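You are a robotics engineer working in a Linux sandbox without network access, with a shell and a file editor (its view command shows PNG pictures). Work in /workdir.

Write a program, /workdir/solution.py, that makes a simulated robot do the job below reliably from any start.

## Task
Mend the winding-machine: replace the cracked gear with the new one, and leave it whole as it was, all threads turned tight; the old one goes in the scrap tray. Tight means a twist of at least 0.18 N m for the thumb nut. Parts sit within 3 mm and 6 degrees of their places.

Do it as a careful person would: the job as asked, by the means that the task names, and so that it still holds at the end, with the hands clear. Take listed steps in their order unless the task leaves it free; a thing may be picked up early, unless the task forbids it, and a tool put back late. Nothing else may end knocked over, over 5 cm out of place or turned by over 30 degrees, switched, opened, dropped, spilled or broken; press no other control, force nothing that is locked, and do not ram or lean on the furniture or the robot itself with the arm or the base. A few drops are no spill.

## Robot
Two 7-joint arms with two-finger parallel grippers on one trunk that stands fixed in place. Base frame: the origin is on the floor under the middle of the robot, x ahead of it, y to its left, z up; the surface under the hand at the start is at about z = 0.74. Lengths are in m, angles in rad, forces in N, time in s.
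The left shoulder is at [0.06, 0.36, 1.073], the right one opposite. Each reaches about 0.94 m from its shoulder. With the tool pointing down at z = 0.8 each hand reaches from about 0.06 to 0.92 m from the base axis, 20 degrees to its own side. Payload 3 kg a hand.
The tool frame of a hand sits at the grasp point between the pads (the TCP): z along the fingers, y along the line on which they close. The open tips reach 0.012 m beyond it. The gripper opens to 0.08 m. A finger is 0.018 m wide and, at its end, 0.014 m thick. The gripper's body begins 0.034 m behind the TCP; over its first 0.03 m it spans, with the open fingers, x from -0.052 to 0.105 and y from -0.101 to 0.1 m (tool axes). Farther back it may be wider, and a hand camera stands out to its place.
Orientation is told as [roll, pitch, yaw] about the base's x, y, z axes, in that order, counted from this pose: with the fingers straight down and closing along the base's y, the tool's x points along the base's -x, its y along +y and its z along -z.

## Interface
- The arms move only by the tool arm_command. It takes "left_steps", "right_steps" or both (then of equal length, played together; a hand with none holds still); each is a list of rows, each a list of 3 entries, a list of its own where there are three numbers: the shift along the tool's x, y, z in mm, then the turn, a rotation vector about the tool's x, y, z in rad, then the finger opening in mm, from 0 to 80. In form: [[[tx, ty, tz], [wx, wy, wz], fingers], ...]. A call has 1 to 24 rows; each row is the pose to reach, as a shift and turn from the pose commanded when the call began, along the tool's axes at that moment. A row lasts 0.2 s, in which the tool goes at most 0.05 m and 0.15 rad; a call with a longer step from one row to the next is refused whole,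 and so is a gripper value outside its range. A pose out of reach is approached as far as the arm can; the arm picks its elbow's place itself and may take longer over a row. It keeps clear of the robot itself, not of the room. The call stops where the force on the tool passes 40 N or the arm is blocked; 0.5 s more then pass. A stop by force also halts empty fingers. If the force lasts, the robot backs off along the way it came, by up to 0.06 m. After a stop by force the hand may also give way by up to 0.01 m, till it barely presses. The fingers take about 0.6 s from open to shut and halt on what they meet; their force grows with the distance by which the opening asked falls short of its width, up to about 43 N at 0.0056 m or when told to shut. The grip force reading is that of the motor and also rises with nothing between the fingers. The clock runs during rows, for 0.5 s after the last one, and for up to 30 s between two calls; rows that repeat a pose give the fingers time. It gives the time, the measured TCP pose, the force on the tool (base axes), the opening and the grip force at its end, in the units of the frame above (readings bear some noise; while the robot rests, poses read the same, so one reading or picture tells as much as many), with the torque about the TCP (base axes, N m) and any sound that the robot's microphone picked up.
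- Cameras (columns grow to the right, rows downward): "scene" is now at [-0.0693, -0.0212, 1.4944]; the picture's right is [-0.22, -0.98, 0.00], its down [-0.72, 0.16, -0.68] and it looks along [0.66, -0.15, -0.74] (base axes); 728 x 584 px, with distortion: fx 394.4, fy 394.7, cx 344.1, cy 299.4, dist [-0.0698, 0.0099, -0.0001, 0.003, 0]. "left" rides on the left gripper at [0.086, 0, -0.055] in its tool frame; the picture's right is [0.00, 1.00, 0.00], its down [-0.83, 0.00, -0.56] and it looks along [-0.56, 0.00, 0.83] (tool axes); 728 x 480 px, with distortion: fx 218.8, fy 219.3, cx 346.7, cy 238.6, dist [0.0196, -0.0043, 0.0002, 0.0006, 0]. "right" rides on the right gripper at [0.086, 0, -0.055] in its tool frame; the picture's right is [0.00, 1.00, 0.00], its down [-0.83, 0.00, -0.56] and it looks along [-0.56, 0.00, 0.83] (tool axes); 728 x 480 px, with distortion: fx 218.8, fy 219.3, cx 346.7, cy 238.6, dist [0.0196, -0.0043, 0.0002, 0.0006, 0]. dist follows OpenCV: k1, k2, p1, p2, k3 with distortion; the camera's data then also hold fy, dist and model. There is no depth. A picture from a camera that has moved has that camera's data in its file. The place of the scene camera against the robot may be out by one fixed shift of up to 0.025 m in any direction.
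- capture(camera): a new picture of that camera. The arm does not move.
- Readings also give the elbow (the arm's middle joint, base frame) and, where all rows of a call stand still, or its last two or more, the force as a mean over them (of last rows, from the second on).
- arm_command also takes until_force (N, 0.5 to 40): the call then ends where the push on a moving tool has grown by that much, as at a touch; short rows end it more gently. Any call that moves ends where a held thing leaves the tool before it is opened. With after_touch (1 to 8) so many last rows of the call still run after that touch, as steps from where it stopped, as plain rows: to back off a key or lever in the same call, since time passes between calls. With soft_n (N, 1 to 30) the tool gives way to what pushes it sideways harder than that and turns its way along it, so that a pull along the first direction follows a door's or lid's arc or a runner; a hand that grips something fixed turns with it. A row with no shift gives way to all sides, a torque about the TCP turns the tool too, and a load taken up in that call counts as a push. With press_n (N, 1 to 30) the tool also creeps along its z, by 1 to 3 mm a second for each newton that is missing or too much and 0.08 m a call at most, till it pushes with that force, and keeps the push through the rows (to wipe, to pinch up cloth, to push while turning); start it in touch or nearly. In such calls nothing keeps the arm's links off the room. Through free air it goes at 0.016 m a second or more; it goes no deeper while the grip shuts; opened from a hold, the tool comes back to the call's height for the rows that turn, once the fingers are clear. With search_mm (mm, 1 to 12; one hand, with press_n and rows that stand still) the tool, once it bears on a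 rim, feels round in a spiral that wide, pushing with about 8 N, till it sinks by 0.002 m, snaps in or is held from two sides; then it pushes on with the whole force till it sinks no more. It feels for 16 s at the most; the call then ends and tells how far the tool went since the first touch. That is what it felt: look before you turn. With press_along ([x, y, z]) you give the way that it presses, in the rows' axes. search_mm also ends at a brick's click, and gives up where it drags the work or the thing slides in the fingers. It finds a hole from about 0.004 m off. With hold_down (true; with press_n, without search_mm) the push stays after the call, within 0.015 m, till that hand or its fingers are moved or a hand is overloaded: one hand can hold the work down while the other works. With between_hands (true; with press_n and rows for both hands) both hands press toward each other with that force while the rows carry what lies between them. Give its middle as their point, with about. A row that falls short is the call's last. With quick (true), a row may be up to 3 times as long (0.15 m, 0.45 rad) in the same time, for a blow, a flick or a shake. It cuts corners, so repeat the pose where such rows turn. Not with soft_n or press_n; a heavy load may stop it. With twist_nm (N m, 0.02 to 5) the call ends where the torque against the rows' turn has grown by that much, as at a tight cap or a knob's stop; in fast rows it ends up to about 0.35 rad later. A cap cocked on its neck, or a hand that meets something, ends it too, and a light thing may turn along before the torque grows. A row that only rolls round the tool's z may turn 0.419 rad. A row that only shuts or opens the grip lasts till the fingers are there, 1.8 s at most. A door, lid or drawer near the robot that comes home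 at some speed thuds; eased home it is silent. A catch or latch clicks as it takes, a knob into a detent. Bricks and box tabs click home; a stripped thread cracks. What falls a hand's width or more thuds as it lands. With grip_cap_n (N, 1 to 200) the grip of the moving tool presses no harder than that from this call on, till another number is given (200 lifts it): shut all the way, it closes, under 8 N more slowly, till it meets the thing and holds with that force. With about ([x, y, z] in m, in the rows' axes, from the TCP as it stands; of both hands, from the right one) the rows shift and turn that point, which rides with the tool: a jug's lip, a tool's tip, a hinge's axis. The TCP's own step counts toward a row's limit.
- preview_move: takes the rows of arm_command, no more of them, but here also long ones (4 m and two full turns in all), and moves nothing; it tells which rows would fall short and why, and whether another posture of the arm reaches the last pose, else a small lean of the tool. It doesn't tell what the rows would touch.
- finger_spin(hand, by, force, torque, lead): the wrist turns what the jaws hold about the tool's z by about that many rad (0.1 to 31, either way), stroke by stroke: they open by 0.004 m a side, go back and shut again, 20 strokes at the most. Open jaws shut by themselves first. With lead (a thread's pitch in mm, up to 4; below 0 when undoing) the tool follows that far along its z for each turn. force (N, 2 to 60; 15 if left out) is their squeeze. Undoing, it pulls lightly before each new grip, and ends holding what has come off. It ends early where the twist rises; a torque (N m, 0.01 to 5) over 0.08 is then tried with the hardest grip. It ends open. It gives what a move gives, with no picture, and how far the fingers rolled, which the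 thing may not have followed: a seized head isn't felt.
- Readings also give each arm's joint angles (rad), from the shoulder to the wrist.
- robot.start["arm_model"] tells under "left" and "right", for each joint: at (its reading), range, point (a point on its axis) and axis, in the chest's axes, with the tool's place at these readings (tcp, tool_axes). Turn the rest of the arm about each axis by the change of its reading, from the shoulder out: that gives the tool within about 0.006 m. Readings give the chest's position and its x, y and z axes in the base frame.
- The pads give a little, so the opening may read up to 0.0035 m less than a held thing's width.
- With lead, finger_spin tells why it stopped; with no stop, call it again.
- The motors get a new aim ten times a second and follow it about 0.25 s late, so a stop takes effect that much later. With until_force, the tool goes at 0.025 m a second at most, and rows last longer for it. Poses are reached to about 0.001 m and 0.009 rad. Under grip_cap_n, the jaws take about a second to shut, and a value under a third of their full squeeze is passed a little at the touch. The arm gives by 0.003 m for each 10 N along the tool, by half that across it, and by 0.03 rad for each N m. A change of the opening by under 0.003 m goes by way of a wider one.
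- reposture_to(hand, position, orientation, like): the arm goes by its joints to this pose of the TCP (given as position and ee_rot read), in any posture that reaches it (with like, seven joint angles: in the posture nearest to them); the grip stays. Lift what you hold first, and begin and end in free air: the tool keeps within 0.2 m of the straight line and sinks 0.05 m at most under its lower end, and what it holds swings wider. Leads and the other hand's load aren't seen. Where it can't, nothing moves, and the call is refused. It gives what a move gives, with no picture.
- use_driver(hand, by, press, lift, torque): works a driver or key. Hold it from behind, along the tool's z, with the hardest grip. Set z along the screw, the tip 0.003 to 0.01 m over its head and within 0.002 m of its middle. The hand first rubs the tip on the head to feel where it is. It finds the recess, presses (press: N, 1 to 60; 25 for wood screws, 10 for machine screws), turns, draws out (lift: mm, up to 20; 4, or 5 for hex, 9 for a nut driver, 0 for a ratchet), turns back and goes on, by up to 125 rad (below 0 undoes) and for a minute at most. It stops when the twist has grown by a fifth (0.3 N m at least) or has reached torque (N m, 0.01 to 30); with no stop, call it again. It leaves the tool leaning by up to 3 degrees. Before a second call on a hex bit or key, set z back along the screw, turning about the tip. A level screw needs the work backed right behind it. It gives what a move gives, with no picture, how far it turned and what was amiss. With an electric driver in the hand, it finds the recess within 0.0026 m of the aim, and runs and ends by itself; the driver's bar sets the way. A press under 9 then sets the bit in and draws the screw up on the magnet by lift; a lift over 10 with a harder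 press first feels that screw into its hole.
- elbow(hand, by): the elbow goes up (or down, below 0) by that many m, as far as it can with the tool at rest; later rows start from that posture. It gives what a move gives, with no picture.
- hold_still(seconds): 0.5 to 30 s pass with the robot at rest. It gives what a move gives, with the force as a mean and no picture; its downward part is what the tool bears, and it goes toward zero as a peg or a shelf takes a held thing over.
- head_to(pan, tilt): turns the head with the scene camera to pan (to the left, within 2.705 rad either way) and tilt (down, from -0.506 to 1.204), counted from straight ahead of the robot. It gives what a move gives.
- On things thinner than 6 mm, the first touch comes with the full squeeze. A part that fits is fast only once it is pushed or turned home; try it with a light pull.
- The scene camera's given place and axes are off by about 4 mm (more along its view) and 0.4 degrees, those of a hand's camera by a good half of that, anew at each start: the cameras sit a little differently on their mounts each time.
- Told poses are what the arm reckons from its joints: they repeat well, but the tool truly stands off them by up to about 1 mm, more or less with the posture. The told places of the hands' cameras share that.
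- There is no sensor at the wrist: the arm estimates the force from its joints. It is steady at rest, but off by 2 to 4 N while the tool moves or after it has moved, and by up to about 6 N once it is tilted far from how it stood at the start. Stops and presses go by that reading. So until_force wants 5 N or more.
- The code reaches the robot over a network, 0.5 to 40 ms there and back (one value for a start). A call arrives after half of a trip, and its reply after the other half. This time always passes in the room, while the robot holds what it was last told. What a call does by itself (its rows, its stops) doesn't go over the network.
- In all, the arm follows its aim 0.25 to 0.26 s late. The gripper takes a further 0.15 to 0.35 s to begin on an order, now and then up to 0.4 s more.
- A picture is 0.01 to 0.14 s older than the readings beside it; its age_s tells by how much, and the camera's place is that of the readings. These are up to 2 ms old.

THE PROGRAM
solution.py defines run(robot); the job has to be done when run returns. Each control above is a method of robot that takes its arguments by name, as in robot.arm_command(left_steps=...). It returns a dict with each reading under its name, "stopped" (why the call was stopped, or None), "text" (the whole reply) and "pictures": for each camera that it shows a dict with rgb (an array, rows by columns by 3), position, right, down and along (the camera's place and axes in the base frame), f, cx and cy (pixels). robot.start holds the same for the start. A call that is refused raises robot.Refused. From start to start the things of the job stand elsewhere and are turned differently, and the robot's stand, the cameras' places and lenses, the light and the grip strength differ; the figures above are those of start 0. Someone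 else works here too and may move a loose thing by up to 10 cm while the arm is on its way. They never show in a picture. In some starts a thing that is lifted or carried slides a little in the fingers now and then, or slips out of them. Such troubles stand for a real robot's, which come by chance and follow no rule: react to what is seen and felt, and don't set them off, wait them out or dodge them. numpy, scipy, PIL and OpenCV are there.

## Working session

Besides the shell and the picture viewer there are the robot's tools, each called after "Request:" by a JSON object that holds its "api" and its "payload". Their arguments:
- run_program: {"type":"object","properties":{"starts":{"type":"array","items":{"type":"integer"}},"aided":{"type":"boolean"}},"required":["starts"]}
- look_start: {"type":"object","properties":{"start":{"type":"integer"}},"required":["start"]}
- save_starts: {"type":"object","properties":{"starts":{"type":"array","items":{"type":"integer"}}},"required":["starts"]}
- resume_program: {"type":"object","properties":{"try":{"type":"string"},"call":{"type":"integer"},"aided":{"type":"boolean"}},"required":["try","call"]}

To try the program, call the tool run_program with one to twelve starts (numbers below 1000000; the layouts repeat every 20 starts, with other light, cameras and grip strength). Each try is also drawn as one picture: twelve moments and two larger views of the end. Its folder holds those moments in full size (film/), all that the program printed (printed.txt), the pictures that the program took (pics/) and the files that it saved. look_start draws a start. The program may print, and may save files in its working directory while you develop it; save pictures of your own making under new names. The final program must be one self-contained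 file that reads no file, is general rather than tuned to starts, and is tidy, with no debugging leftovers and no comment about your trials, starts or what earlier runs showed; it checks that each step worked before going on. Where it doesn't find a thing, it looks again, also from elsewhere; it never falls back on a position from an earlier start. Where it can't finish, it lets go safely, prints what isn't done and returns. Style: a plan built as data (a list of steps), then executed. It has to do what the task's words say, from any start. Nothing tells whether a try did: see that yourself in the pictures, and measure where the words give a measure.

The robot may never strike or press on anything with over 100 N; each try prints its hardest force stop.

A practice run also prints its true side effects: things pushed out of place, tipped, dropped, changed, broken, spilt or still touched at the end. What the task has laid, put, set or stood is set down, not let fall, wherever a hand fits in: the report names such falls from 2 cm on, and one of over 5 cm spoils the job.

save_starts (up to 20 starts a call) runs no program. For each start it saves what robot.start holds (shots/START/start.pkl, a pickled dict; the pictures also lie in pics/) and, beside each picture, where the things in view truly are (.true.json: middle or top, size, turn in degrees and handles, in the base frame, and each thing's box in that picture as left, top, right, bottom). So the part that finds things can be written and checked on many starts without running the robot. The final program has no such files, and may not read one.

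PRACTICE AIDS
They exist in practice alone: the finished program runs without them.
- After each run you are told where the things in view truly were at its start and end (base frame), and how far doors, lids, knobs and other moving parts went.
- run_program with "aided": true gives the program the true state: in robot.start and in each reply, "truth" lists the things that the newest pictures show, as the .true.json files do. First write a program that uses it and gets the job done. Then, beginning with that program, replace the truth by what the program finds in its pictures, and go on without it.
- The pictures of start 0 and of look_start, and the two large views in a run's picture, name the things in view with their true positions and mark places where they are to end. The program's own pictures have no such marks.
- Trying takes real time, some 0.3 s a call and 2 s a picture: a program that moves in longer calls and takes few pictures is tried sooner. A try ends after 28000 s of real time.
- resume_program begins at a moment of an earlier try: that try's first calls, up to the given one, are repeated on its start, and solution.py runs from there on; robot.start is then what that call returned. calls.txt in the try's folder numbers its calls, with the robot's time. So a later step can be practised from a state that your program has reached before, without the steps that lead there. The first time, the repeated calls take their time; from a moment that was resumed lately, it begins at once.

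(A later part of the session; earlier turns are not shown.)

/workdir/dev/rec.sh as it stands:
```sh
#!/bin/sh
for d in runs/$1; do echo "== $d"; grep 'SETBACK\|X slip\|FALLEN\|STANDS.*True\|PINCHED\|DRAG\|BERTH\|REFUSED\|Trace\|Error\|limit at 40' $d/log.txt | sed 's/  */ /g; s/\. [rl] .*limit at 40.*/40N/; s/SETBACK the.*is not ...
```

View /workdir/v/faces.png

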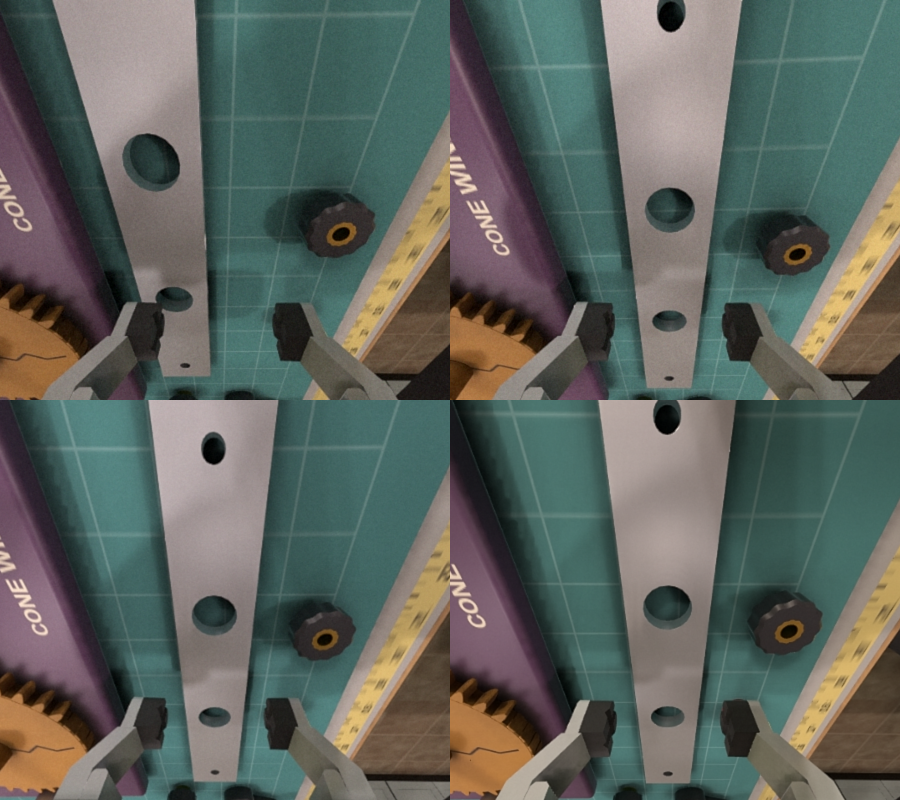

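```bash
cd /workdir; awk '$1>444 && $1<500' runs/020_start166/log.txt | sed 's/  */ /g' | cut -c1-190; dev/rec.sh 020_start166 120 | head -20;  dev/rec.sh 020_start160 120 | head -12
```

```text
 456.1 . r 24 [53.1 36.7 -8.4] 3.23 80.0 -> [671.6 -49.3 899.5] [ 0.2 0.2 22.7] w79.7 g0 f [-0.6 1.1 0.1] tz -0.1 q [ 0.5 0.6 -0.1 1.6 0. 0.9 0. ] 
 457.2 . r 3 [-7.4 -4. -1.8] 0.40 80.0 -> [679.8 -49.4 901.3] [ 0.1 -0.2 0. ] w79.7 g0 f [ 0.1 0.2 -0.1] tz -0.06 q [ 0.6 0.6 -0.1 1.6 0.1 0.9 0.4] 
 457.2 PIC 51 right
 457.2 SIGHT winder (634.6 -50.1 751.3 y0.2 t0.3) moved [-0.4 0. 0. ] share 0.79 ERR [-0.4 -0.1 0.3] yaw 0.2 tilt 0
 457.2 > take_hold bridge
 460.2 . r 12 [88.9 -1.2 61. ] -1.55 50.0 -> [590.9 -51.4 841.1] [-0.1 0. 89.2] w49.6 g0 f [2.2 0.9 1.3] tz -0.16 q [ 0.4 0.5 0.2 2. -0.1 0.6 -0.9] 
 460.9 . r 1 [-0.9 -0.1 27.6] 0.00 50.0 -> [591.8 -50.6 813.4] [ 0.1 0.1 88.9] w49.6 g0 f [ 1.3 -0.3 1.7] tz -0.03 q [ 0.4 0.6 0.2 2. -0.2 0.6 -0.9] 
 460.9 PIC 52 right
 460.9 SIGHT bridge (591.0 -50.6 777.4 y88.9 t0.5) moved [-0.1 -0.1 -0.2] share 0.98 ERR [-0. 0.4 2.4] yaw -0.1 tilt 2
 461.7 . r 1 [0. 0.8 0. ] 0.00 50.0 -> [591.3 -50.5 812.6] [ 0.3 0.2 88.9] w49.6 g0 f [2.1 0.2 1. ] tz -0.05 q [ 0.4 0.6 0.2 2. -0.2 0.6 -0.9] 
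 462.4 . r 1 [ 0.1 0.3 -0.8] -0.00 50.0 -> [590.8 -50.6 813.8] [-0.3 0.2 88.9] w49.6 g0 f [ 1.7 0.5 -0.2] tz -0.03 q [ 0.4 0.6 0.2 2. -0.2 0.6 -0.9] 
 463.9 . r 5 [-0.1 -0.1 22.9] 0.00 50.0 {'until_force': 12} -> [590.7 -50.7 790.7] [-0.3 -0.4 88.9] w49.6 g0 f [ 1.2 -0.2 1.4] tz -0.08 q [ 0.4 0.6 0.2 2. -0.2 0.6 -0.9] 
 464.7 . r 1 [-0.1 -0.3 -0.2] -0.00 50.0 -> [590.6 -50.7 790.6] [ 0.3 0.2 88.9] w49.6 g0 f [ 1.2 -0.7 1.1] tz -0.01 q [ 0.4 0.6 0.2 1.9 -0.2 0.6 -0.9] 
 465.4 . r 1 [-0.1 -0.4 -0.3] 0.00 50.0 -> [591.8 -50.8 790.6] [ 0.3 0.1 88.9] w49.6 g0 f [ 1.1 -0.5 0.7] tz 0.02 q [ 0.4 0.6 0.2 1.9 -0.2 0.6 -0.9] 
 467.0 . r 1 [-0. -0. -0.] 0.00 28.0 {'grip_cap_n': 200.0} -> [591.5 -50.7 791.2] [ 0.2 0.1 88.9] w35.5 g39 f [0.6 0. 0.9] tz 0.11 q [ 0.4 0.6 0.2 1.9 -0.2 0.6 -0.9] 
 467.0 HELD bridge w35.5 (0.2 0.0 -13.2 y-0.0 t0.6) ERR [0.5 0.5 3. ] yaw -0.1 tilt 1
 467.0 > lift
 469.2 . r 8 [ 0. 0.1 -30. ] 0.00 28.0 {'until_force': 7.0} -> [591. -50.2 821.1] [ 0.3 0.1 88.9] w35.5 g40 f [ 0.4 -0.3 -1.9] tz -0.03 q [ 0.4 0.6 0.2 2. -0.2 0.6 -0.9] 
 469.2 > put_aside
 469.2 SETBACK there is no room for the bridge
 469.2 > free_hand
 469.2 > lift
 471.0 . r 3 [ 0. 0.1 -11. ] 0.00 28.0 {'until_force': 7.0} -> [591. -50.1 832.1] [ 0.3 0.1 88.9] w35.5 g40 f [-0.6 -0.3 -2.7] tz -0.09 q [ 0.4 0.6 0.2 2. -0.2 0.6 -0.9] 
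 471.0 > put_aside
 471.0 SETBACK there is no room for the bridge
 475.5 . r 24 [-0.1 -0.4 70.6] 0.00 28.0 {'until_force': 6} -> [592.2 -50.2 791.2] [-0.1 0.1 88.8] w35.5 g40 f [-0.3 -0.2 0.8] tz -0.01 q [ 0.4 0.6 0.1 1.9 -0.2 0.6 -0.9] stopped in row 16 (
 476.4 . r 1 [-0. 0. -0.] -0.00 50.0 -> [591. -50.2 791.2] [-0.2 0.1 88.8] w50.6 g0 f [-0.1 -0.3 0.7] tz -0.01 q [ 0.4 0.6 0.1 1.9 -0.2 0.6 -0.9] 
 477.1 . r 1 [ 0.1 -0.1 -40. ] -0.00 50.0 -> [590.8 -50.6 831.4] [-0.1 -0.1 88.8] w50.6 g0 f [0. 0.8 0.4] tz -0.13 q [ 0.4 0.6 0.2 2. -0.1 0.6 -0.9] 
 477.8 . r 1 [-0.4 -0.2 0.2] -0.00 50.0 -> [591.2 -50.5 831.5] [ 0. -0.1 88.9] w50.6 g0 f [-0.1 0.4 0.9] tz -0.13 q [ 0.4 0.6 0.2 2. -0.1 0.6 -0.9] 
 477.8 > take_off bridge
 478.6 . r 1 [-0. -0. -8.6] 0.00 50.0 -> [591.5 -50.7 839.5] [ 0. -0.1 88.9] w50.6 g0 f [ 0.7 0. -0.7] tz -0.14 q [ 0.4 0.5 0.2 2. -0.1 0.6 -0.9] 
 481.5 . r 12 [ -2.4 -88. -61.8] 1.55 50.0 -> [679.8 -49.1 901. ] [-0.2 0.4 -0.4] w50.6 g0 f [-0.7 1. 0.6] tz -0.21 q [ 0.6 0.6 -0.1 1.6 0.1 0.9 0.4] 
 481.5 PIC 53 right
 481.5 SIGHT winder (635.4 -49.8 751.2 y-0.1 t0.3) moved [ 0.8 0.2 -0. ] share 0.88 ERR [0.4 0.2 0.2] yaw -0.1 tilt 0
 481.5 > take_hold bridge
 484.5 . r 12 [87.1 -1.3 61.5] -1.56 50.0 -> [592.6 -50.9 839.5] [-0.5 0.2 89.1] w50.6 g0 f [1. 1.5 1.3] tz -0.05 q [ 0.4 0.5 0.2 2. -0.1 0.6 -0.9] 
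 485.4 . r 1 [-0.9 0.6 25.5] 0.01 50.0 -> [592.3 -49.6 813.8] [ 0. -0.3 89. ] w50.6 g0 f [-0.5 0.7 2.2] tz 0.1 q [ 0.4 0.6 0.2 2. -0.1 0.6 -0.9] 
 485.4 PIC 54 right
 485.4 SIGHT bridge (591.3 -50.3 777.5 y88.8 t0.7) moved [-0.9 -0.3 -0.5] share 1.00 ERR [ 0.3 -0.3 2.5] yaw -0.2 tilt 2
 486.2 . r 1 [ 0.7 0.9 -0. ] 0.00 50.0 -> [591. -50.6 814.1] [ 0. 0.2 88.5] w50.6 g0 f [0.4 0.8 1.3] tz 0.06 q [ 0.4 0.6 0.1 2. -0.2 0.6 -0.9] 
 486.9 . r 1 [-0.3 -0.3 0.3] -0.01 50.0 -> [591.3 -50.5 814.2] [-0.1 -0.3 89. ] w50.6 g0 f [0.3 0.6 1.2] tz 0.02 q [ 0.4 0.6 0.2 2. -0.1 0.6 -0.9] 
 488.4 . r 5 [-0.1 0. 23.2] 0.00 50.0 {'until_force': 12} -> [591.5 -50.1 790.7] [ 0. 0.2 88.5] w50.6 g0 f [0. 0.4 2.1] tz 0.11 q [ 0.4 0.6 0.1 1.9 -0.2 0.6 -0.9] 
 489.1 . r 1 [ 0.2 0.2 -0.3] -0.01 50.0 -> [591.5 -50.2 790.7] [ 0. 0.2 89. ] w50.6 g0 f [0. 0.8 2.1] tz 0.03 q [ 0.4 0.6 0.1 1.9 -0.2 0.6 -0.9] 
 490.8 . r 1 [0. 0. 0.] -0.00 28.0 {'grip_cap_n': 200.0} -> [591.7 -50.1 791.9] [ 0. -0.1 89.1] w35.2 g39 f [-0.3 0.8 3.3] tz -0.01 q [ 0.4 0.6 0.1 1.9 -0.2 0.6 -0.9] 
 490.8 HELD bridge w35.2 (-0.0 0.0 -13.2 y-0.2 t0.9) ERR [ 0.7 -0.1 3.7] yaw -0.1 tilt 2
 490.8 > lift
 492.9 . r 8 [ -0.1 0. -28.8] 0.00 28.0 {'until_force': 7.0} -> [591.1 -50.2 820.2] [ 0. -0.1 89. ] w35.2 g39 f [ 1. 1.6 -2.9] tz -0.22 q [ 0.4 0.6 0.2 2. -0.1 0.6 -0.9] 
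 492.9 > put_aside
 494.7 . r 6 [ 2. 80. 24.9] -0.02 28.0 -> [510.9 -51. 795.6] [ 0.8 0.8 89.9] w35.2 g40 f [1.8 0.5 0.5] tz -0.09 q [ 0.4 0.5 0.2 2.2 -0.2 0.5 -0.8] 
 495.4 . r 1 [-0.4 -0.4 13.3] -0.00 28.0 -> [511.4 -50.7 781.9] [ 0.3 0.8 90.4] w35.2 g40 f [ 0.4 0.8 -0.2] tz -0.01 q [ 0.4 0.5 0.2 2.2 -0.2 0.4 -0.8] 
 495.4 PIC 55 right
 495.4 > set_down
 496.2 . r 1 [ 0.2 0.1 -13.4] 0.00 28.0 -> [511.7 -50.8 795.7] [ 0.4 0.9 90.4] w35.2 g39 f [ 0.9 0.5 -2.4] tz -0.06 q [ 0.4 0.5 0.2 2.2 -0.2 0.5 -0.8] 
 496.9 . r 1 [-0. 0.6 0.4] 0.01 28.0 -> [510.8 -51. 794.9] [ 0.4 0.9 89.9] w35.2 g39 f [ 1. 0.5 -1.3] tz -0.06 q [ 0.4 0.5 0.2 2.2 -0.2 0.5 -0.8] 
 497.6 . r 1 [-0.5 -0.4 15.6] -0.00 28.0 -> [510.9 -50. 779.8] [ 0.3 0.8 90.4] w35.2 g39 f [0.5 0. 0.6] tz -0.06 q [ 0.4 0.5 0.2 2.2 -0.2 0.4 -0.8] 
== runs/020_start166
 75.2 X slip cap False 9 13
 77.9 LOST
 90.5 FALLEN cap 0.14 (508.3 -17.8 751.4 y-25.8 t1.6) share 1.00 w 0.55 CERR [0.4 -0.6 0.6] truetilt 0 yaw -90.0
 90.5 STANDS cap True (508.4 -17.6 751.1 y-0.3 t0.0)
 232.8 X slip first nut False 20 29
 235.2 LOST
 248.8 FALLEN first nut 0.14 (515.0 -106.1 751.7 y-116.9 t0.6) share 0.97 w 1.03 CERR [0. -0. 0.7] truetilt 0 yaw -59.0
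 248.8 STANDS first nut True (515.0 -106.0 751.3 y46.0 t0.0)
 404.0 X slip bridge False 3 10
 406.6 LOST
 421.5 FALLEN bridge 0.14 (590.5 -50.9 785.4 y-91.1 t178.4) share 0.86 w 0.58 CERR [-0.4 0.1 0.4] truetilt 2 yaw -91.0
 444.0 FALLEN bridge 0.14 (590.9 -50.7 785.4 y-91.1 t178.3) share 0.81 w 0.48 CERR [0. 0.3 0.4] truetilt 2 yaw -91.0
 444.0 STANDS bridge True (591.1 -50.5 777.5 y88.9 t0.2)
 469.2 SETBACK there is no room for the bridge
 471.0 SETBACK there is no room for the bridge
 522.8 X slip bridge True 4 10
 525.4 LOST
 540.4 FALLEN bridge 0.14 (535.9 -50.4 762.1 y-90.9 t168.6) share 0.78 w 0.59 CERR [-0.3 -0.4 3.2] truetilt 180 yaw -91.
 563.1 FALLEN bridge 0.14 (536.8 -50.5 759.7 y-90.9 t179.6) share 0.78 w 0.41 CERR [-0.2 -0.5 0.7] truetilt 180 yaw -91.
== runs/020_start160
 74.4 X slip cap False 8 13
 76.8 LOST
 89.6 FALLEN cap 0.14 (480.9 -90.9 763.7 y-134.2 t179.4) share 0.99 w 0.81 CERR [-1.2 -1. 0.5] truetilt 180 yaw 84.0
 111.2 FALLEN cap 0.14 (480.6 -90.5 763.9 y36.0 t179.3) share 0.96 w 0.76 CERR [-1.3 -0.6 0.7] truetilt 180 yaw 84.0
 141.4 PINCHED cap w17.2/17.2 o31 tcp [2.6 3.2 -2.7] hand [-1 -36 -14] tilt 179 CERR [-0.8 -0.5 -0.8] truetilt 180 yaw 8
 141.4 BERTH [0 51 116] (448.0 100.0 760.0 y119.7 t93.0)
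 176.5 FALLEN cap 0.14 (451.0 103.6 760.3 y124.5 t91.0) share 0.90 w 0.62 CERR [-1.2 -0.9 0.2] truetilt 90 yaw -153.0
 189.3 SETBACK the cap is not clear for the fingers
 205.9 FALLEN cap 0.14 (450.9 103.5 760.1 y117.6 t89.8) share 0.99 w 0.67 CERR [-1.3 -1. 0.1] truetilt 90 yaw -153.0
 221.8 PINCHED cap w17.2/17.2 o31 tcp [4.6 3.9 12.5] hand [-1 -30 118] tilt 90 CERR [-0.5 -0.6 0.2] truetilt 90 yaw -153
 221.8 BERTH [0 51 99] (416.0 -120.0 751.9 y59.7 t9.0)
```

```bash
cd /workdir && ls && ls dev && wc -l src/*.py && cat src/a_head.py src/b_parts.py
```

```text
build.sh
dev
log.txt
pics
runs
shots
solution.py
src
start0
v
ba.py
base.py
cal_cam.pkl
cal_told.pkl
colours.py
e1.py
e2.py
e3.py
e4.py
e5.py
e6.py
e7.py
e8.py
e9.py
ed.py
events.py
log.py
mont.py
nutphase.py
old
rec.sh
shapes0.py
sum.sh
t1.py
t10.py
t11.py
t12.py
t13.py
t14.py
t15.py
t16.py
t17.py
t18.py
t19.py
t2.py
t20.py
t3.py
t4.py
t5.py
t6.py
t7.py
t8.py
t9.py
v2.py
v3.py
v4.py
vt.py
x1.py
x2.py
x3.py
x3a.py
x4.py
x4a.py
x4b.py
  114 src/a_head.py
  205 src/b_parts.py
  310 src/c_vision.py
  290 src/d_hand.py
  343 src/e_bench.py
  376 src/f_job.py
 1638 total
"""Mend the cone winder: strip it down to the cracked gear, swap that gear, build it up again.

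PLAN, at the end of this file, lists the steps. Each step looks at what it is about to handle,
does its work, and checks the outcome; a step that went wrong is tried again from what is seen.

Frames are 4x4 matrices in the robot's base frame, all with z up in their usual attitude.
A part's frame lies on its axis at its foot. The winder's lies under the middle of its plate,
y along the bridge. A hand's lies at the TCP, y along the closing line, x away from its camera.
"""
import copy
from dataclasses import dataclass
from functools import cached_property, lru_cache
from itertools import product

import cv2
import numpy as np
from scipy.ndimage import uniform_filter
from scipy.spatial import ConvexHull, cKDTree
from scipy.spatial.transform import Rotation

MM = 0.001
DEG = np.pi / 180
TURN = 2 * np.pi


class Setback(Exception):
    """Something did not go as expected; the step may be tried again."""


class Cornered(Setback):
    """A fallen part lies where the fingers cannot get at it for now."""


def astray(thing, words):
    """A setback after which it is not known where, or how, the thing lies."""
    thing.astray = True
    return Setback(f"the {thing.name} {words}")


# ---------------------------------------------------------------- geometry

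inverse = np.linalg.inv
norm = np.linalg.norm


def pose(x=0.0, y=0.0, z=0.0, yaw=0.0, pitch=0.0, roll=0.0):
    result = np.eye(4)
    result[:3, :3] = Rotation.from_euler("xyz", [roll, pitch, yaw]).as_matrix()
    result[:3, 3] = x, y, z
    return result


def placed(frame, points):
    return np.asarray(points, float) @ frame[:3, :3].T + frame[:3, 3]


def nudged(frame, shift=(0, 0, 0), turn=(0, 0, 0)):
    """The frame shifted along the base's axes and turned about them at its own origin."""
    result = frame.copy()
    result[:3, :3] = Rotation.from_rotvec(turn).as_matrix() @ frame[:3, :3]
    result[:3, 3] += shift
    return result


def raised(frame, height):
    return nudged(frame, (0, 0, height))


def turned(frame, yaw):
    return nudged(frame, turn=(0, 0, yaw))


def all_round(frame, step):
    """The frame turned about its own z by each multiple of the step."""
    return [frame @ pose(yaw=k * step) for k in range(round(TURN / step))]


def turned_up(direction):
    """The frame, turned as little as can be, in which this direction points up."""
    axis = np.cross(direction, (0, 0, 1))
    return nudged(np.eye(4), turn=axis / (norm(axis) + 1e-12) * np.arctan2(norm(axis), direction[2]))


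def levelled(frame):
    return pose(*frame[:3, 3], yaw_of(frame))


def gap(start, end):
    """Shift and turn, in the base's axes, that take one frame to the other."""
    turn = Rotation.from_matrix(end[:3, :3] @ start[:3, :3].T).as_rotvec()
    return end[:3, 3] - start[:3, 3], turn


def apart(a, b):
    """Level distance between two frames."""
    return norm(a[:2, 3] - b[:2, 3])


def above(a, b):
    return a[2, 3] - b[2, 3]


def yaw_of(frame):
    return np.arctan2(-frame[0, 1], frame[1, 1])


def tilt_of(frame):
    return np.arccos(np.clip(frame[2, 2], -1, 1))


def wrapped(angle, period=TURN):
    return (angle + period / 2) % period - period / 2


# ---------------------------------------------------------------- the things of the job
# A shape is a list of convex pieces, each given by its corners. Sizes here are written in mm.

def lathe(*profile, sides=24, x=0.0, y=0.0, phase=0.0):
    """A turned piece from (radius, height) pairs."""
    angles = phase + np.arange(sides) * TURN / sides
    return np.array([(x + r * np.cos(a), y + r * np.sin(a), z) for r, z in profile for a in angles]) * MM


def block(x, y, z, rounding=0.0):
    low, high = np.array([x, y, z], float).T
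    arc = np.linspace(0, TURN / 4, 4 if rounding else 1)
    ball = np.array([(np.cos(a) * np.cos(b), np.sin(a) * np.cos(b), np.sin(b)) for a in arc for b in arc])
    corner = (high - low) / 2 + (ball - 1) * rounding
    sides = [(i, j, k) for i in (-1, 1) for j in (-1, 1) for k in (-1, 1)]
    return np.concatenate([(low + high) / 2 + corner * side for side in sides]) * MM


def toothed(count, root, flank, heights):
    """A wheel; flank holds the (radius, half width) pairs of one tooth."""
    tooth = np.array([(r, side * half, z) for r, half in flank for side in (-1, 1) for z in heights]) * MM
    disc = lathe(*[(root, z) for z in heights], sides=2 * count)
    return [disc] + [placed(pose(yaw=k * TURN / count), tooth) for k in range(count)]


def filled(shape, spacing=3 * MM):
    """Points all through a shape."""
    points = list(shape)
    for piece in shape:
        axes = [np.linspace(a, b, 2 + int((b - a) / spacing)) for a, b in zip(piece.min(0), piece.max(0))]
        spots = np.stack(np.meshgrid(*axes), -1).reshape(-1, 3)
        faces = ConvexHull(piece).equations
        points.append(spots[(spots @ faces[:, :3].T + faces[:, 3]).max(1) < 0.5 * MM])
    return np.concatenate(points)


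def hull_corners(points):
    return points[ConvexHull(points).vertices]


def across(width, x=0.0, y=0.0, z=0.0, step=10 * DEG, roll=0.0):
    """Ways to pinch a thing at a point: its width there, and frames with y along the closing line."""
    return [(width * MM, frame) for frame in all_round(pose(x * MM, y * MM, z * MM, roll=roll), step)]


def through(bottom, top, x=0.0, y=0.0):
    """Ways to pinch it by its lower and upper faces."""
    return across(top - bottom, x, y, (bottom + top) / 2, 180 * DEG, 90 * DEG)


MAT, PURPLE, GREEN, RED, ORANGE, LIGHT, DARK = range(7)
NOT_MAT = (PURPLE, GREEN, RED, ORANGE, LIGHT, DARK)
BRIGHTER, DARKER, UNLIKE = "brighter", "darker", "unlike"
ANY = 15 * DEG  # between the directions that are tried where any would do
HEX_PROBES = (0, 5, -5, 10, -10, 15, -15, 20, -20, 25, -25, 30)


@dataclass
class Mark:
    """An outline that can be matched in a picture."""
    shape: list
    look: object       # its colours, or how it differs from what is around it
    behind: list = ()  # a shape of the same thing that may cover it
    side: int = 0      # 1 if it shows only from over the thing's top, -1 only from under its foot


@dataclass(eq=False)
class Kind:
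    """What a thing looks like, and how it is held and seated."""
    solid: list
    colours: tuple
    marks: list
    fallen: list = ()       # marks that serve however it lies
    pinches: list = ()      # where it can be picked up however it lies
    sure: float = 0.6       # share of its outlines that must fit for it to count as seen
    period: float = 0.0     # turn after which its outline looks the same; 0 if it is round
    twins: list = ()        # frames, from its own, in which it looks nearly the same
    grip: float = 0.0       # height of the TCP over its foot
    width: float = 0.0      # between the pads
    opening: float = 0.0    # of the fingers as they come and go
    grip_turn: float = ANY  # between two directions from which it can be held
    seat_turn: float = ANY  # between two directions in which it fits its seat
    entry: float = 0.0      # height over its seat at which it is free of the winder
    push: float = 7.0       # N that seat it or draw it off
    proud: float = 5 * MM   # height over its seat beyond which that push has not brought it in
    probes: tuple = (0, 0)  # turns, in degrees, at which it is offered to its seat
    taper: float = 0.0      # length along its axis in which its width shrinks by one
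    squeeze: float = 200.0  # N that the grip may press with
    lean: float = 0.0       # pitch in which it comes to rest

    @cached_property
    def points(self):
        return filled(self.solid)

    @cached_property
    def height(self):
        return self.points[:, 2].max()

    @cached_property
    def middle(self):
        return self.points.mean(0)

    @cached_property
    def corners(self):
        return hull_corners(np.concatenate(self.solid))

    @cached_property
    def size(self):
        return np.ptp(self.points, axis=0).max()

    def resting(self, x=0.0, y=0.0, z=0.0, yaw=0.0):
        """Its frame as it stands on a level surface."""
        sunk = placed(pose(pitch=self.lean), self.points)[:, 2].min()
        return pose(x, y, z - min(sunk, 0), yaw, self.lean)


AXLE_Y, PINION_Y, STUD_Y = 30.0, -42.6, 100.0
THREAD_PITCH, THREAD_LENGTH = 1 * MM, 6 * MM
PLATE_TOP, PLATE_LENGTH = 16 * MM, 250 * MM
# Turns of the pinion for one of the gear, and how pinion and crank stand when the gear's yaw is 0.
RATIO, PINION_PHASE, CRANK_PHASE = -3, 15 * DEG, -30 * DEG

PLATE = [block((-65.2, 65.2), (-125.3, 125.3), (2.3, 16.2), rounding=4.8)]
PINS = [lathe((3, 16), (3, 62), y=AXLE_Y)] + [lathe((7, 16), (7, 32), (3, 52), y=y) for y in (-STUD_Y, STUD_Y)]
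WINDER = Kind(PLATE + PINS, (PURPLE,), [Mark(PLATE, (PURPLE,))], sure=0.7, period=180 * DEG)

TRAY_BODY = [np.concatenate([lathe((10, 1), (12, 19), x=x, y=y) for x in (-68.3, 68.3) for y in (-63, 63)])]
TRAY_WALLS = ([block(x, (-75, 75), (0, 20)) for x in ((-80, -75), (75, 80))]
              + [block((-80, 80), y, (0, 20)) for y in ((-75, -70), (70, 75))])
TRAY = Kind(TRAY_WALLS + [block((-78, 78), (-73, 73), (2, 4))], (LIGHT, DARK),
            [Mark(TRAY_BODY, (LIGHT, DARK)), Mark(TRAY_BODY, UNLIKE)], sure=0.58, period=180 * DEG)
TRAY_FLOOR = 4 * MM

HEX_TOP = lathe((8.1, 35), sides=6)
HUB = [lathe((9.6, 0), (9.6, 24)), lathe((8.1, 24), (8.1, 35), sides=6)]
HUB_BORE = Mark([lathe((3.3, 35))], DARKER)
PINION_TEETH = toothed(12, 14.5, [(13.5, 2.0), (17.5, 1.9), (20.6, 0.7)], (0.5, 8.4))
PINION = Kind([lathe((20.6, 0), (20.6, 9))] + HUB, (LIGHT,), [Mark(PINION_TEETH + HUB, (LIGHT, DARK))],
              sure=0.45, period=30 * DEG)


def gear_kind(colour, sure):
    flank = [(49, 2.7), (53.5, 1.95), (56.3, 0.65)]
    marks = [Mark(toothed(36, 50.15, flank, (1, 9.1)), (colour, DARK)),
             Mark(toothed(36, 50.15, flank, (9.1,)), BRIGHTER, side=1)]
    return Kind([lathe((56.3, 0), (56.3, 9))] + HUB, (colour,), marks, fallen=marks, pinches=across(19, z=22),
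                sure=sure, period=10 * DEG, grip=38 * MM, width=14 * MM, opening=36 * MM, grip_turn=60 * DEG,
                seat_turn=60 * DEG, entry=44 * MM, probes=(0, 2.5, -2.5, 5))


NEW_GEAR, CRACKED_GEAR = gear_kind(LIGHT, sure=0.45), gear_kind(ORANGE, sure=0.4)


def bridge_face(z, side):
    face = [block((-116.1, 116.1), (-18.1, 18.1), (z, z))]
    holes = [lathe((r, z), x=x) for r, x in ((10.1, AXLE_Y), (10.1, PINION_Y), (3.6, STUD_Y), (3.6, -STUD_Y))]
    ends = Mark(face, (LIGHT,), [block((-106, 106), (-20, 20), (z, z))], side)
    return [Mark(face, (LIGHT,), side=side), ends, Mark(holes, UNLIKE, side=side)]


BRIDGE_BODY = [block((-116, 116), (-18, 18), (0, 8))]
BRIDGE_FLIP = pose(z=8 * MM, roll=180 * DEG)
BRIDGE_TWINS = [pose(x * MM, yaw=180 * DEG) for x in (0, AXLE_Y + PINION_Y)]
BRIDGE_PINCHES = [across(36, x, 0, 4, 180 * DEG) + through(0, 8, x, -14) + through(0, 8, x, 14)
                  for x in (0, -18, -70, 70)]
BRIDGE = Kind(BRIDGE_BODY, (LIGHT,), bridge_face(7.9, 1),
              fallen=[Mark(BRIDGE_BODY, (LIGHT, DARK)), bridge_face(7.9, 1)[2], bridge_face(0.1, -1)[2]],
              pinches=sum(BRIDGE_PINCHES, []), period=TURN, twins=BRIDGE_TWINS, grip=13.5 * MM, width=36 * MM,
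              opening=50 * MM, grip_turn=180 * DEG, seat_turn=TURN, entry=30 * MM)

NUT_KNOB, NUT_COLLAR = [lathe((12.9, 5.4), (13.2, 14.5), (11.9, 16))], [lathe((5.6, 0), (5.6, 5.4))]
NUT_MARKS = [Mark(NUT_KNOB, DARKER), Mark([lathe((5.55, 16.2))], BRIGHTER, side=1),
             Mark([lathe((3.1, 16.1))], DARKER, side=1)]
NUT = Kind(NUT_KNOB + NUT_COLLAR, (DARK, LIGHT, ORANGE), NUT_MARKS,
           fallen=NUT_MARKS + [Mark(NUT_COLLAR, (ORANGE,), NUT_KNOB), Mark(NUT_COLLAR, (ORANGE,), side=-1),
                               Mark([lathe((3.1, 0))], DARKER, side=-1)],
           pinches=across(25.2, z=8.5) + across(25.2, z=12.5) + through(0, 16), grip=15 * MM, width=25.2 * MM,
           opening=36 * MM, entry=12 * MM, proud=9 * MM, squeeze=38.0)

CRANK_ARM = block((-42.3, 0), (-7.3, 7.3), (2.9, 12), rounding=1.5)
CRANK_HANDLE = [lathe((6.8, 12.4), (8, 15.4), (8, 36.6), (7.2, 38.6), (4.8, 40.3), x=-34.6)]
CRANK_BODY = [lathe((14.2, 0), (14.2, 11)), CRANK_ARM]
CRANK_PINCHES = (across(28, z=5.5, step=180 * DEG) + across(16, x=-34.6, z=24) + across(16, x=-34.6, z=34)
                 + through(0, 11, y=7) + through(0, 11, y=-7))
CRANK = Kind(CRANK_BODY + CRANK_HANDLE, (DARK, LIGHT, ORANGE),
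             [Mark(CRANK_HANDLE, UNLIKE), Mark([lathe((14.2, 9.8)), CRANK_ARM], DARKER, CRANK_HANDLE),
              Mark([lathe((8.3, 11.1), sides=6, phase=90 * DEG)], UNLIKE, CRANK_HANDLE)],
             fallen=[Mark(CRANK_HANDLE, UNLIKE), Mark(CRANK_HANDLE, (ORANGE,)), Mark(CRANK_BODY, DARKER, CRANK_HANDLE)],
             pinches=CRANK_PINCHES, period=TURN, grip=13.5 * MM, width=28 * MM, opening=44 * MM,
             grip_turn=180 * DEG, seat_turn=TURN, entry=20 * MM, probes=HEX_PROBES, lean=-4 * DEG)

CAP_BODY = [lathe((8.9, 0.1), (8.85, 11.6), (8.5, 12.3))]
CAP_MARKS = [Mark(CAP_BODY, (RED,)), Mark([lathe((3, 0))], DARKER, side=-1)]
CAP = Kind(CAP_BODY, (RED,), CAP_MARKS, fallen=CAP_MARKS,
           pinches=across(17.2, z=3) + across(17.2, z=6) + across(17.2, z=9) + through(0, 12.3),
           sure=0.55, grip=14.5 * MM, width=17.2 * MM, opening=36 * MM, entry=8 * MM, push=16.0, proud=4 * MM)

CONE_BODY = [lathe((21.9, 0), (21.9, 13.6)), lathe((17.8, 10), (13.6, 76), (13, 79.5), (11.7, 81.2))]
CONE_MARKS = [Mark(CONE_BODY, (GREEN,))]
CONE = Kind(CONE_BODY, (GREEN,), CONE_MARKS, fallen=CONE_MARKS,
            pinches=across(28.4, z=71) + across(30, z=57) + across(33.4, z=32),
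            sure=0.55, grip=57 * MM, width=30 * MM, opening=50 * MM, seat_turn=60 * DEG, entry=11 * MM,
            probes=HEX_PROBES, taper=7.7)
```

```bash
cd /workdir && cat src/e_bench.py
```

```text
# ---------------------------------------------------------------- the bench

CLEARANCE = 15 * MM  # kept from all things on the way
# Places of the hand (ahead, left, up, yaw) from which to see a spot on the mat and what is around it.
LOOKOUTS = [(0.045, 0, 0.15, 0), (-0.06, 0, 0.2, 0), (0, 0, 0.18, 90 * DEG), (0, 0, 0.18, 180 * DEG),
            (-0.04, 0.15, 0.22, 0), (-0.04, -0.15, 0.22, 0)]
# Searches for a fallen part: how far left of where it was lost, from what height at least, and how widely.
CLOSELY, WIDELY = (0.06, 0.14), (0.18, 0.55)
SWEEPS = [(0, CLOSELY), (0, WIDELY), (-0.25, WIDELY), (0.25, WIDELY)]
OPEN_BERTH = (-135, 250)  # for a part that is not upright yet, with room for the hand to lean


@dataclass(eq=False)
class Thing:
    name: str
    kind: Kind
    seat: np.ndarray = None   # its frame on the winder
    berth: tuple = (0, 0)     # where it waits on the mat, in mm ahead and left of the winder
    frame: np.ndarray = None  # where it last rested
    astray: bool = False      # whether it may lie elsewhere, or not upright
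    misses: int = 0           # pinches in a row that have not picked it up as it lay

    @property
    def centre(self):
        return pose(*placed(self.frame, self.kind.middle))


def on_winder(y, z, yaw=0.0):
    return pose(0, y * MM, z * MM, yaw)


class Bench:
    """Knows where the things are, looks for them, and leads the hands between them."""

    def __init__(self, robot):
        self.robot = robot
        self.left, self.right = Hand(robot, "left"), Hand(robot, "right")
        self.hand = self.right
        self.things = {thing.name: thing for thing in (
            Thing("winder", WINDER),
            Thing("scrap tray", TRAY),
            Thing("pinion", PINION, on_winder(PINION_Y, 18)),
            Thing("cracked gear", CRACKED_GEAR, on_winder(AXLE_Y, 18), (0, 192)),
            Thing("new gear", NEW_GEAR, on_winder(AXLE_Y, 18), (0, -220)),
            Thing("bridge", BRIDGE, on_winder(0, 32, 90 * DEG), (-124, 0)),
            Thing("first nut", NUT, on_winder(-STUD_Y, 40), (-170, -38)),
            Thing("second nut", NUT, on_winder(STUD_Y, 40), (-90, 148)),
            Thing("crank", CRANK, on_winder(AXLE_Y, 42), (-145, 150)),
            Thing("cap", CAP, on_winder(AXLE_Y, 54), (-170, 32)),
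            Thing("cone", CONE, on_winder(PINION_Y, 42), (-120, -168)))}
        self.winder, self.tray = self.things["winder"], self.things["scrap tray"]
        self.mat = None  # spots all over the mat

    # ---- what is known

    def seat(self, part):
        return self.winder.frame @ part.seat

    def is_mounted(self, part, frame=None):
        return part.seat is not None and apart(part.frame if frame is None else frame, self.seat(part)) < 4 * MM

    def others(self, thing=None):
        return [other for other in self.things.values()
                if other.frame is not None and other not in (thing, self.hand.load)]

    def askew(self, part, frame, period):
        return wrapped(yaw_of(frame) - yaw_of(self.seat(part)), period)

    def relief(self, margin, but=None):
        """The mat, the things on it, and a slope behind it that covers whatever stands there."""
        behind = self.mat + (np.ptp(self.mat[:, 0]) + 20 * MM, 0, 0)
        behind[:, 2] += 1.4 * (behind[:, 0] - behind[:, 0].min())
        things = [placed(other.frame, other.kind.points) for other in self.others(but)]
        return Relief(np.concatenate([self.mat, behind] + things), margin)

    # ---- looking

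    def look(self):
        view, load = self.hand.look(), self.hand.load
        return view.without(load.kind.solid, self.hand.at @ self.hand.hold) if load else view

    def screened(self, view, things):
        for thing in things:
            view = view.without(thing.kind.solid, thing.frame)
        return view

    def sight(self, views, thing, guess, turning=False):
        """The best match for a thing near the guess; turning, if it may be turned any way."""
        kind = thing.kind
        views = [self.screened(view, [other for other in self.others(thing) if above(other.frame, guess) > 3 * MM])
                 for view in views]
        if not kind.period:
            return match(views, kind.marks, guess, UNTURNED)
        if turning or kind.period <= 30 * DEG:
            return match_turned(views, kind, guess)
        found = match(views, kind.marks, guess)
        twins = () if self.is_mounted(thing, guess) else kind.twins
        return best([found] + [match(views, kind.marks, found.frame @ twin) for twin in twins])

    def spot(self, views, thing):
        """The best match for a thing anywhere in these pictures."""
        kind = thing.kind
        attitudes = [kind.resting(yaw=yaw) for yaw in np.arange(0, kind.period or DEG, 15 * DEG)]
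        frames = guesses([self.screened(view, self.others(thing)) for view in views], kind, self.mat, attitudes)
        frames.append(self.winder.frame if thing.seat is None else self.seat(thing) @ pose(pitch=kind.lean))
        found = best(self.sight(views, thing, frame) for frame in frames)
        rivals = [found.frame, turned(found.frame, 90 * DEG)]
        if found.share < kind.sure + 0.15:
            rivals += [nudged(found.frame, shift) for shift in lathe((5, 0), sides=4)]
        return best([found] + [self.sight(views, thing, rival) for rival in rivals])

    def likeness(self, view, part):
        """How much each pixel speaks for a part: little where the table or another thing has its colour."""
        likeness, over_mat = 0.0, 1 - view.without([self.mat], pose()).visible
        for colour in part.kind.colours:
            telling = self.screened(view, [other for other in self.others(part) if colour in other.kind.colours])
            weight = 0.3 * view.visible + 0.7 * telling.visible * (over_mat if colour == LIGHT else 1)
            likeness = likeness + weight * view.mask((colour,))
        return likeness

    def spot_fallen(self, views, part, span):
        """The best match for a part in any attitude, within the span around where it is thought to be."""
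        floor = grid(pose(*part.centre[:2, 3], TABLE_HEIGHT), [span + part.kind.size] * 2, VOXEL)
        spots = floor.transpose(1, 0, 2)[:, :, None] + np.arange(0, 0.13, VOXEL)[:, None] * (0, 0, 1)
        hits, seen = 0.0, 0.0
        for view in views:
            pixels = view.pixels(spots.reshape(len(spots), -1, 3))
            hits, seen = hits + sample(self.likeness(view, part), pixels), seen + sample(view.visible, pixels)
        gaps = self.relief(2 * MM, but=part).gaps(spots.reshape(-1, 3))
        free = (gaps > 0) & (gaps < part.kind.size + 25 * MM)
        near_mat = Relief(self.mat, 60 * MM).gaps(spots[:, :, 0].reshape(-1, 3)) < -MM
        evidence = ((hits / np.maximum(seen, 2.5)).ravel() ** 2 * free).reshape(len(near_mat), -1) * near_mat[:, None]
        return match_tumbled(views, part.kind, evidence.reshape(spots.shape[:3]), spots[0, 0, 0])

    def overlook(self, frame, lookout=LOOKOUTS[0]):
        """A picture of a place, from no farther out than over the winder."""
        ahead, left, up, yaw = lookout
        x, _, z = self.winder.frame[:3, 3]
        self.travel(self.hand.within_reach(pose(min(frame[0, 3], x) + ahead, frame[1, 3] + left, z + up, yaw)))
        return self.look()

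    def search(self, thing, around):
        """Look for a thing from several sides of a place, and from over each likely spot."""
        for lookout in LOOKOUTS:
            found = self.spot([self.overlook(around, lookout)], thing)
            if thing.kind.sure / 2 < found.share < thing.kind.sure:
                found = self.spot([self.overlook(found.frame)], thing)
            if found.share >= thing.kind.sure:
                return found.frame
        raise astray(thing, "is not seen standing on the mat")

    def locate(self, thing, look_at):
        """Look at a thing, following it if it has moved; returns the picture that shows it."""
        for _ in range(5):
            view = look_at(thing)
            last, found = thing.frame, self.sight([view], thing, thing.frame)
            if found.share < thing.kind.sure:
                thing.frame = self.search(thing, last)
                continue
            thing.frame = found.frame
            if apart(last, found.frame) < 2.5 * MM and last[:3, 0] @ found.frame[:3, 0] > 0:
                return view
        raise astray(thing, "cannot be made out")

    def look_round(self, part, height):
        """Pictures, from four sides, of where a part is thought to be."""
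        self.use(self.left if self.left.reaches(part.frame) and not self.right.reaches(part.frame) else self.right)
        hand, views = self.hand, []
        level = max(self.winder.frame[2, 3] + height, part.centre[2, 3] + min(part.kind.size, 0.08) + 30 * MM)
        for yaw in hand.middle_yaw + np.array([-120, -40, 40, 120]) * DEG:
            eye = hand.within_reach(pose(*part.centre[:2, 3], level, yaw) @ pose(-20 * MM))
            self.travel(self.cleared(eye, WIDE_OPEN), WIDE_OPEN)
            views.append(self.look())
        return views

    def trace(self, part):
        """Go after a part that may lie anywhere, anyhow, until it shows plainly; returns pictures and match."""
        last = part.frame
        for left, sweep in SWEEPS:
            part.frame = nudged(last, (0, left, 0))
            for height, span in (sweep, CLOSELY):
                views, aim = self.look_round(part, height), part.centre
                found = self.spot_fallen(views, part, span)
                part.frame = found.frame
                if found.share > part.kind.sure - 0.05 and apart(aim, part.centre) < 30 * MM:
                    return views, found
        part.frame = last
        raise Setback(f"the {part.name} is nowhere to be seen")

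    def from_afar(self, thing):
        return self.overlook(thing.frame)

    def from_close_by(self, part):
        self.travel(raised(self.stance(part), part.kind.height - part.kind.grip + 28 * MM), part.kind.opening)
        return self.look()

    def locate_winder(self):
        """Follow the winder, which stands loose, and move what is on it along."""
        riders = {part: inverse(self.winder.frame) @ part.frame for part in self.others() if self.is_mounted(part)}
        yaw = yaw_of(self.winder.frame)
        view = self.locate(self.winder, self.from_afar)
        self.winder.frame = min(all_round(self.winder.frame, 180 * DEG), key=lambda f: abs(wrapped(yaw_of(f) - yaw)))
        for part, place in riders.items():
            part.frame = self.winder.frame @ place
        return view

    def glance(self):
        """Roughly where the winder stands, by the head's camera."""
        pan, tilt = self.robot.start["head pan, tilt"]
        for turn in (0, 0.5, -0.5):
            self.robot.head_to(pan=pan + turn, tilt=tilt)
            picture = self.robot.capture(camera="scene")["pictures"]["scene"]
            frame, size = largest_patch([View(picture, camera_frame(picture))], (PURPLE,), TABLE_HEIGHT + PLATE_TOP)
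            if abs(size[1] - PLATE_LENGTH) < 0.1:
                return frame
        raise Setback("the winder is nowhere to be seen")

    def survey(self):
        """Find all things, and how the right hand's camera sits on its mount."""
        for hand in (self.left, self.right):
            hand.go(hand.rest)
        shots, over = [], raised(self.glance(), 0.175)
        for yaw in (0, -70, 90, 180):
            self.hand.go(pose(*over[:3, 3], yaw * DEG))
            shots.append(self.hand.shot())
        plate, _ = largest_patch([view for view, _ in shots], (PURPLE,), TABLE_HEIGHT + PLATE_TOP)
        self.hand.mount, winder = calibrated(shots, self.hand.told_mount, raised(plate, -PLATE_TOP))
        views = [view.without(hand_in_picture(self.hand.width), at) for view, at in shots]
        self.mat = grid(*largest_patch(views, (MAT,), winder[2, 3]), 4 * MM).reshape(-1, 3)
        self.take_stock(views, winder)
        for thing in (self.things["new gear"], self.tray):
            found = self.spot(views, thing)
            thing.frame = found.frame if found.share >= thing.kind.sure else self.search(thing, found.frame)

    def train_yaw(self, views, gear):
        """How the big gear is turned on the winder: roughly by the crank, finely by its own teeth."""
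        crank = self.things["crank"]
        for part in (crank, gear):
            part.frame = self.sight(views, part, part.frame, turning=True).frame
        crank_yaw, teeth_yaw = (yaw_of(inverse(self.winder.frame) @ part.frame) for part in (crank, gear))
        return crank_yaw - CRANK_PHASE + wrapped(teeth_yaw - crank_yaw + CRANK_PHASE, gear.kind.period)

    def take_stock(self, views, winder):
        """Note which way the winder faces, and how its crank and wheels are turned."""
        cone, crank, old, new, pinion = map(self.things.get, ("cone", "crank", "cracked gear", "new gear", "pinion"))
        ways = all_round(winder, 180 * DEG)
        green = coverage(views, CONE.colours, np.array([placed(way @ cone.seat, CONE.points) for way in ways]))
        if green.max() < 0.7:
            raise Setback("the winder cannot be made out")
        self.winder.frame = ways[green.argmax()]
        for part in self.things.values():
            if part.seat is not None and part is not new:
                part.frame = self.seat(part) @ pose(pitch=part.kind.lean)
        yaw = self.train_yaw(views, old)
        for part, turn in ((old, yaw), (new, yaw), (crank, yaw + CRANK_PHASE), (pinion, PINION_PHASE + RATIO * yaw)):
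            part.seat = pose(*part.seat[:3, 3], turn)
        old.frame, pinion.frame = self.seat(old), self.seat(pinion)

    # ---- moving

    def use(self, hand):
        """Work on with this hand, the other one out of the way."""
        if hand is not self.hand:
            self.withdraw()
            self.hand = hand
        if hand.mount is hand.told_mount:
            self.travel(pose(*raised(self.tray.frame, 0.15)[:3, 3]), WIDE_OPEN)
            hand.mount, _ = calibrated([hand.shot()], hand.told_mount)

    def withdraw(self):
        self.hand.go(raised(self.hand.at, above(self.hand.rest, self.hand.at) / 2))
        self.hand.go(self.hand.rest)

    def least_heights(self, frames, opening=None):
        """How high the hand must be, in each of these frames, to keep itself and its load clear of all things."""
        hand, relief = self.hand, self.relief(CLEARANCE)
        points = [hand_points(round(width, 3)) for width in {hand.width, opening or hand.width}]
        points = np.concatenate(points + ([placed(hand.hold, hand.load.kind.points)] if hand.load else []))
        return np.array([frame[2, 3] - relief.gaps(placed(frame, points)).min() + CLEARANCE for frame in frames])

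    def cleared(self, frame, opening=None):
        return raised(frame, max(0, self.least_heights([frame], opening)[0] - frame[2, 3]))

    def travel(self, target, opening=None):
        """Rise, cross and sink to the target; a load is carried low, close over what stands in the way."""
        hand = self.hand
        route = [hand.at] + hand.path(target, CLEARANCE)
        rows = np.arange(len(route))
        slopes = np.maximum(abs(rows - rows[:, None]) - 1, 0) * (CLEARANCE if hand.load else 0)
        heights = (self.least_heights(route, opening) - slopes).max(1)
        route = [raised(frame, max(0, height - frame[2, 3])) for frame, height in zip(route, heights)]
        if above(route[0], hand.at) > 3 * MM:
            hand.go(route[0])
        hand.opening = opening or hand.opening
        hand.fly(route[1:] if hand.load else hand.path(route[-1]))
        if above(route[-1], target) > 3 * MM:
            hand.go(target)

    def has_room(self, stance, opening, relief):
        """Whether the hand fits into this frame, and the arm can go there."""
        return relief.gaps(placed(stance, hand_points(opening))).min() > 0 and self.hand.can_go(stance)

    def easiest(self, stances, part, turn=0.0):
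        """Of these frames of the hand, the least turned one in which it has room around the part."""
        relief = self.relief((4 if part.astray else 2) * MM, but=part)
        for stance in by_ease(stances, turn):
            if self.has_room(stance, part.kind.opening, relief):
                return stance
        raise astray(part, "leaves no room for the hand")

    def stance(self, part):
        """The frame of the hand in which to grip a part, so that the wrist will be at ease over its seat."""
        stances = all_round(raised(levelled(part.frame), part.kind.grip), part.kind.grip_turn)
        return self.easiest(stances, part, self.askew(part, part.frame, part.kind.seat_turn))

    def ways_down(self):
        """Frames of the hand in which its load would rest on the origin, the handiest first."""
        hand, part = self.hand, self.hand.load
        kind, attitude, step = part.kind, part.kind.resting(), part.kind.seat_turn
        if part.astray:
            attitude, step = turned_up(way_down(kind, hand.hold, hand.opening)[0]) @ hand.hold, 30 * DEG
            attitude = nudged(attitude, (*-attitude[:2, 3], -placed(attitude, kind.corners)[:, 2].min()))
        yaws = np.array(sorted(wrapped(np.arange(0, TURN, step)), key=abs)) - self.askew(part, attitude, 180 * DEG)
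        ways = [pose(yaw=yaw) @ attitude @ inverse(hand.hold) for yaw in yaws]
        return ways[:7] if kind.seat_turn == TURN else by_ease(ways)

    def berth(self, views=()):
        """The frame of the hand in which to set its load down: on free mat, as near its berth as can be."""
        hand, part, ways = self.hand, self.hand.load, self.ways_down()
        will_stand = tilt_of(ways[0] @ hand.hold) < 30 * DEG
        wide, tight, bare = self.relief((10 if will_stand else 20) * MM), self.relief(6 * MM), Relief(self.mat, 6 * MM)
        wanted = self.winder.frame[:2, 3] + np.multiply(part.berth if will_stand else OPEN_BERTH, MM)
        spots = self.mat[np.argsort(norm(self.mat[:, :2] - wanted, axis=1))][::3]
        for spot, way in product(spots, ways):
            stance, shadow = nudged(way, spot), placed(way @ hand.hold, part.kind.points[::3]) * (1, 1, 0) + spot
            if wide.gaps(shadow).min() < -MM or not hand.reaches(stance) or apart(hand.shoulder, stance) < REACH_IN:
                continue
            around = np.concatenate([shadow + shift for shift in lathe((10, 0), sides=4)])
            if bare.gaps(around).max() > MM or (views and coverage(views, NOT_MAT, around[None])[0] > 0.1):
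                continue
            if self.has_room(raised(stance, 3 * MM), hand.opening, tight):
                return stance
        raise Setback(f"there is no room for the {part.name}")
```

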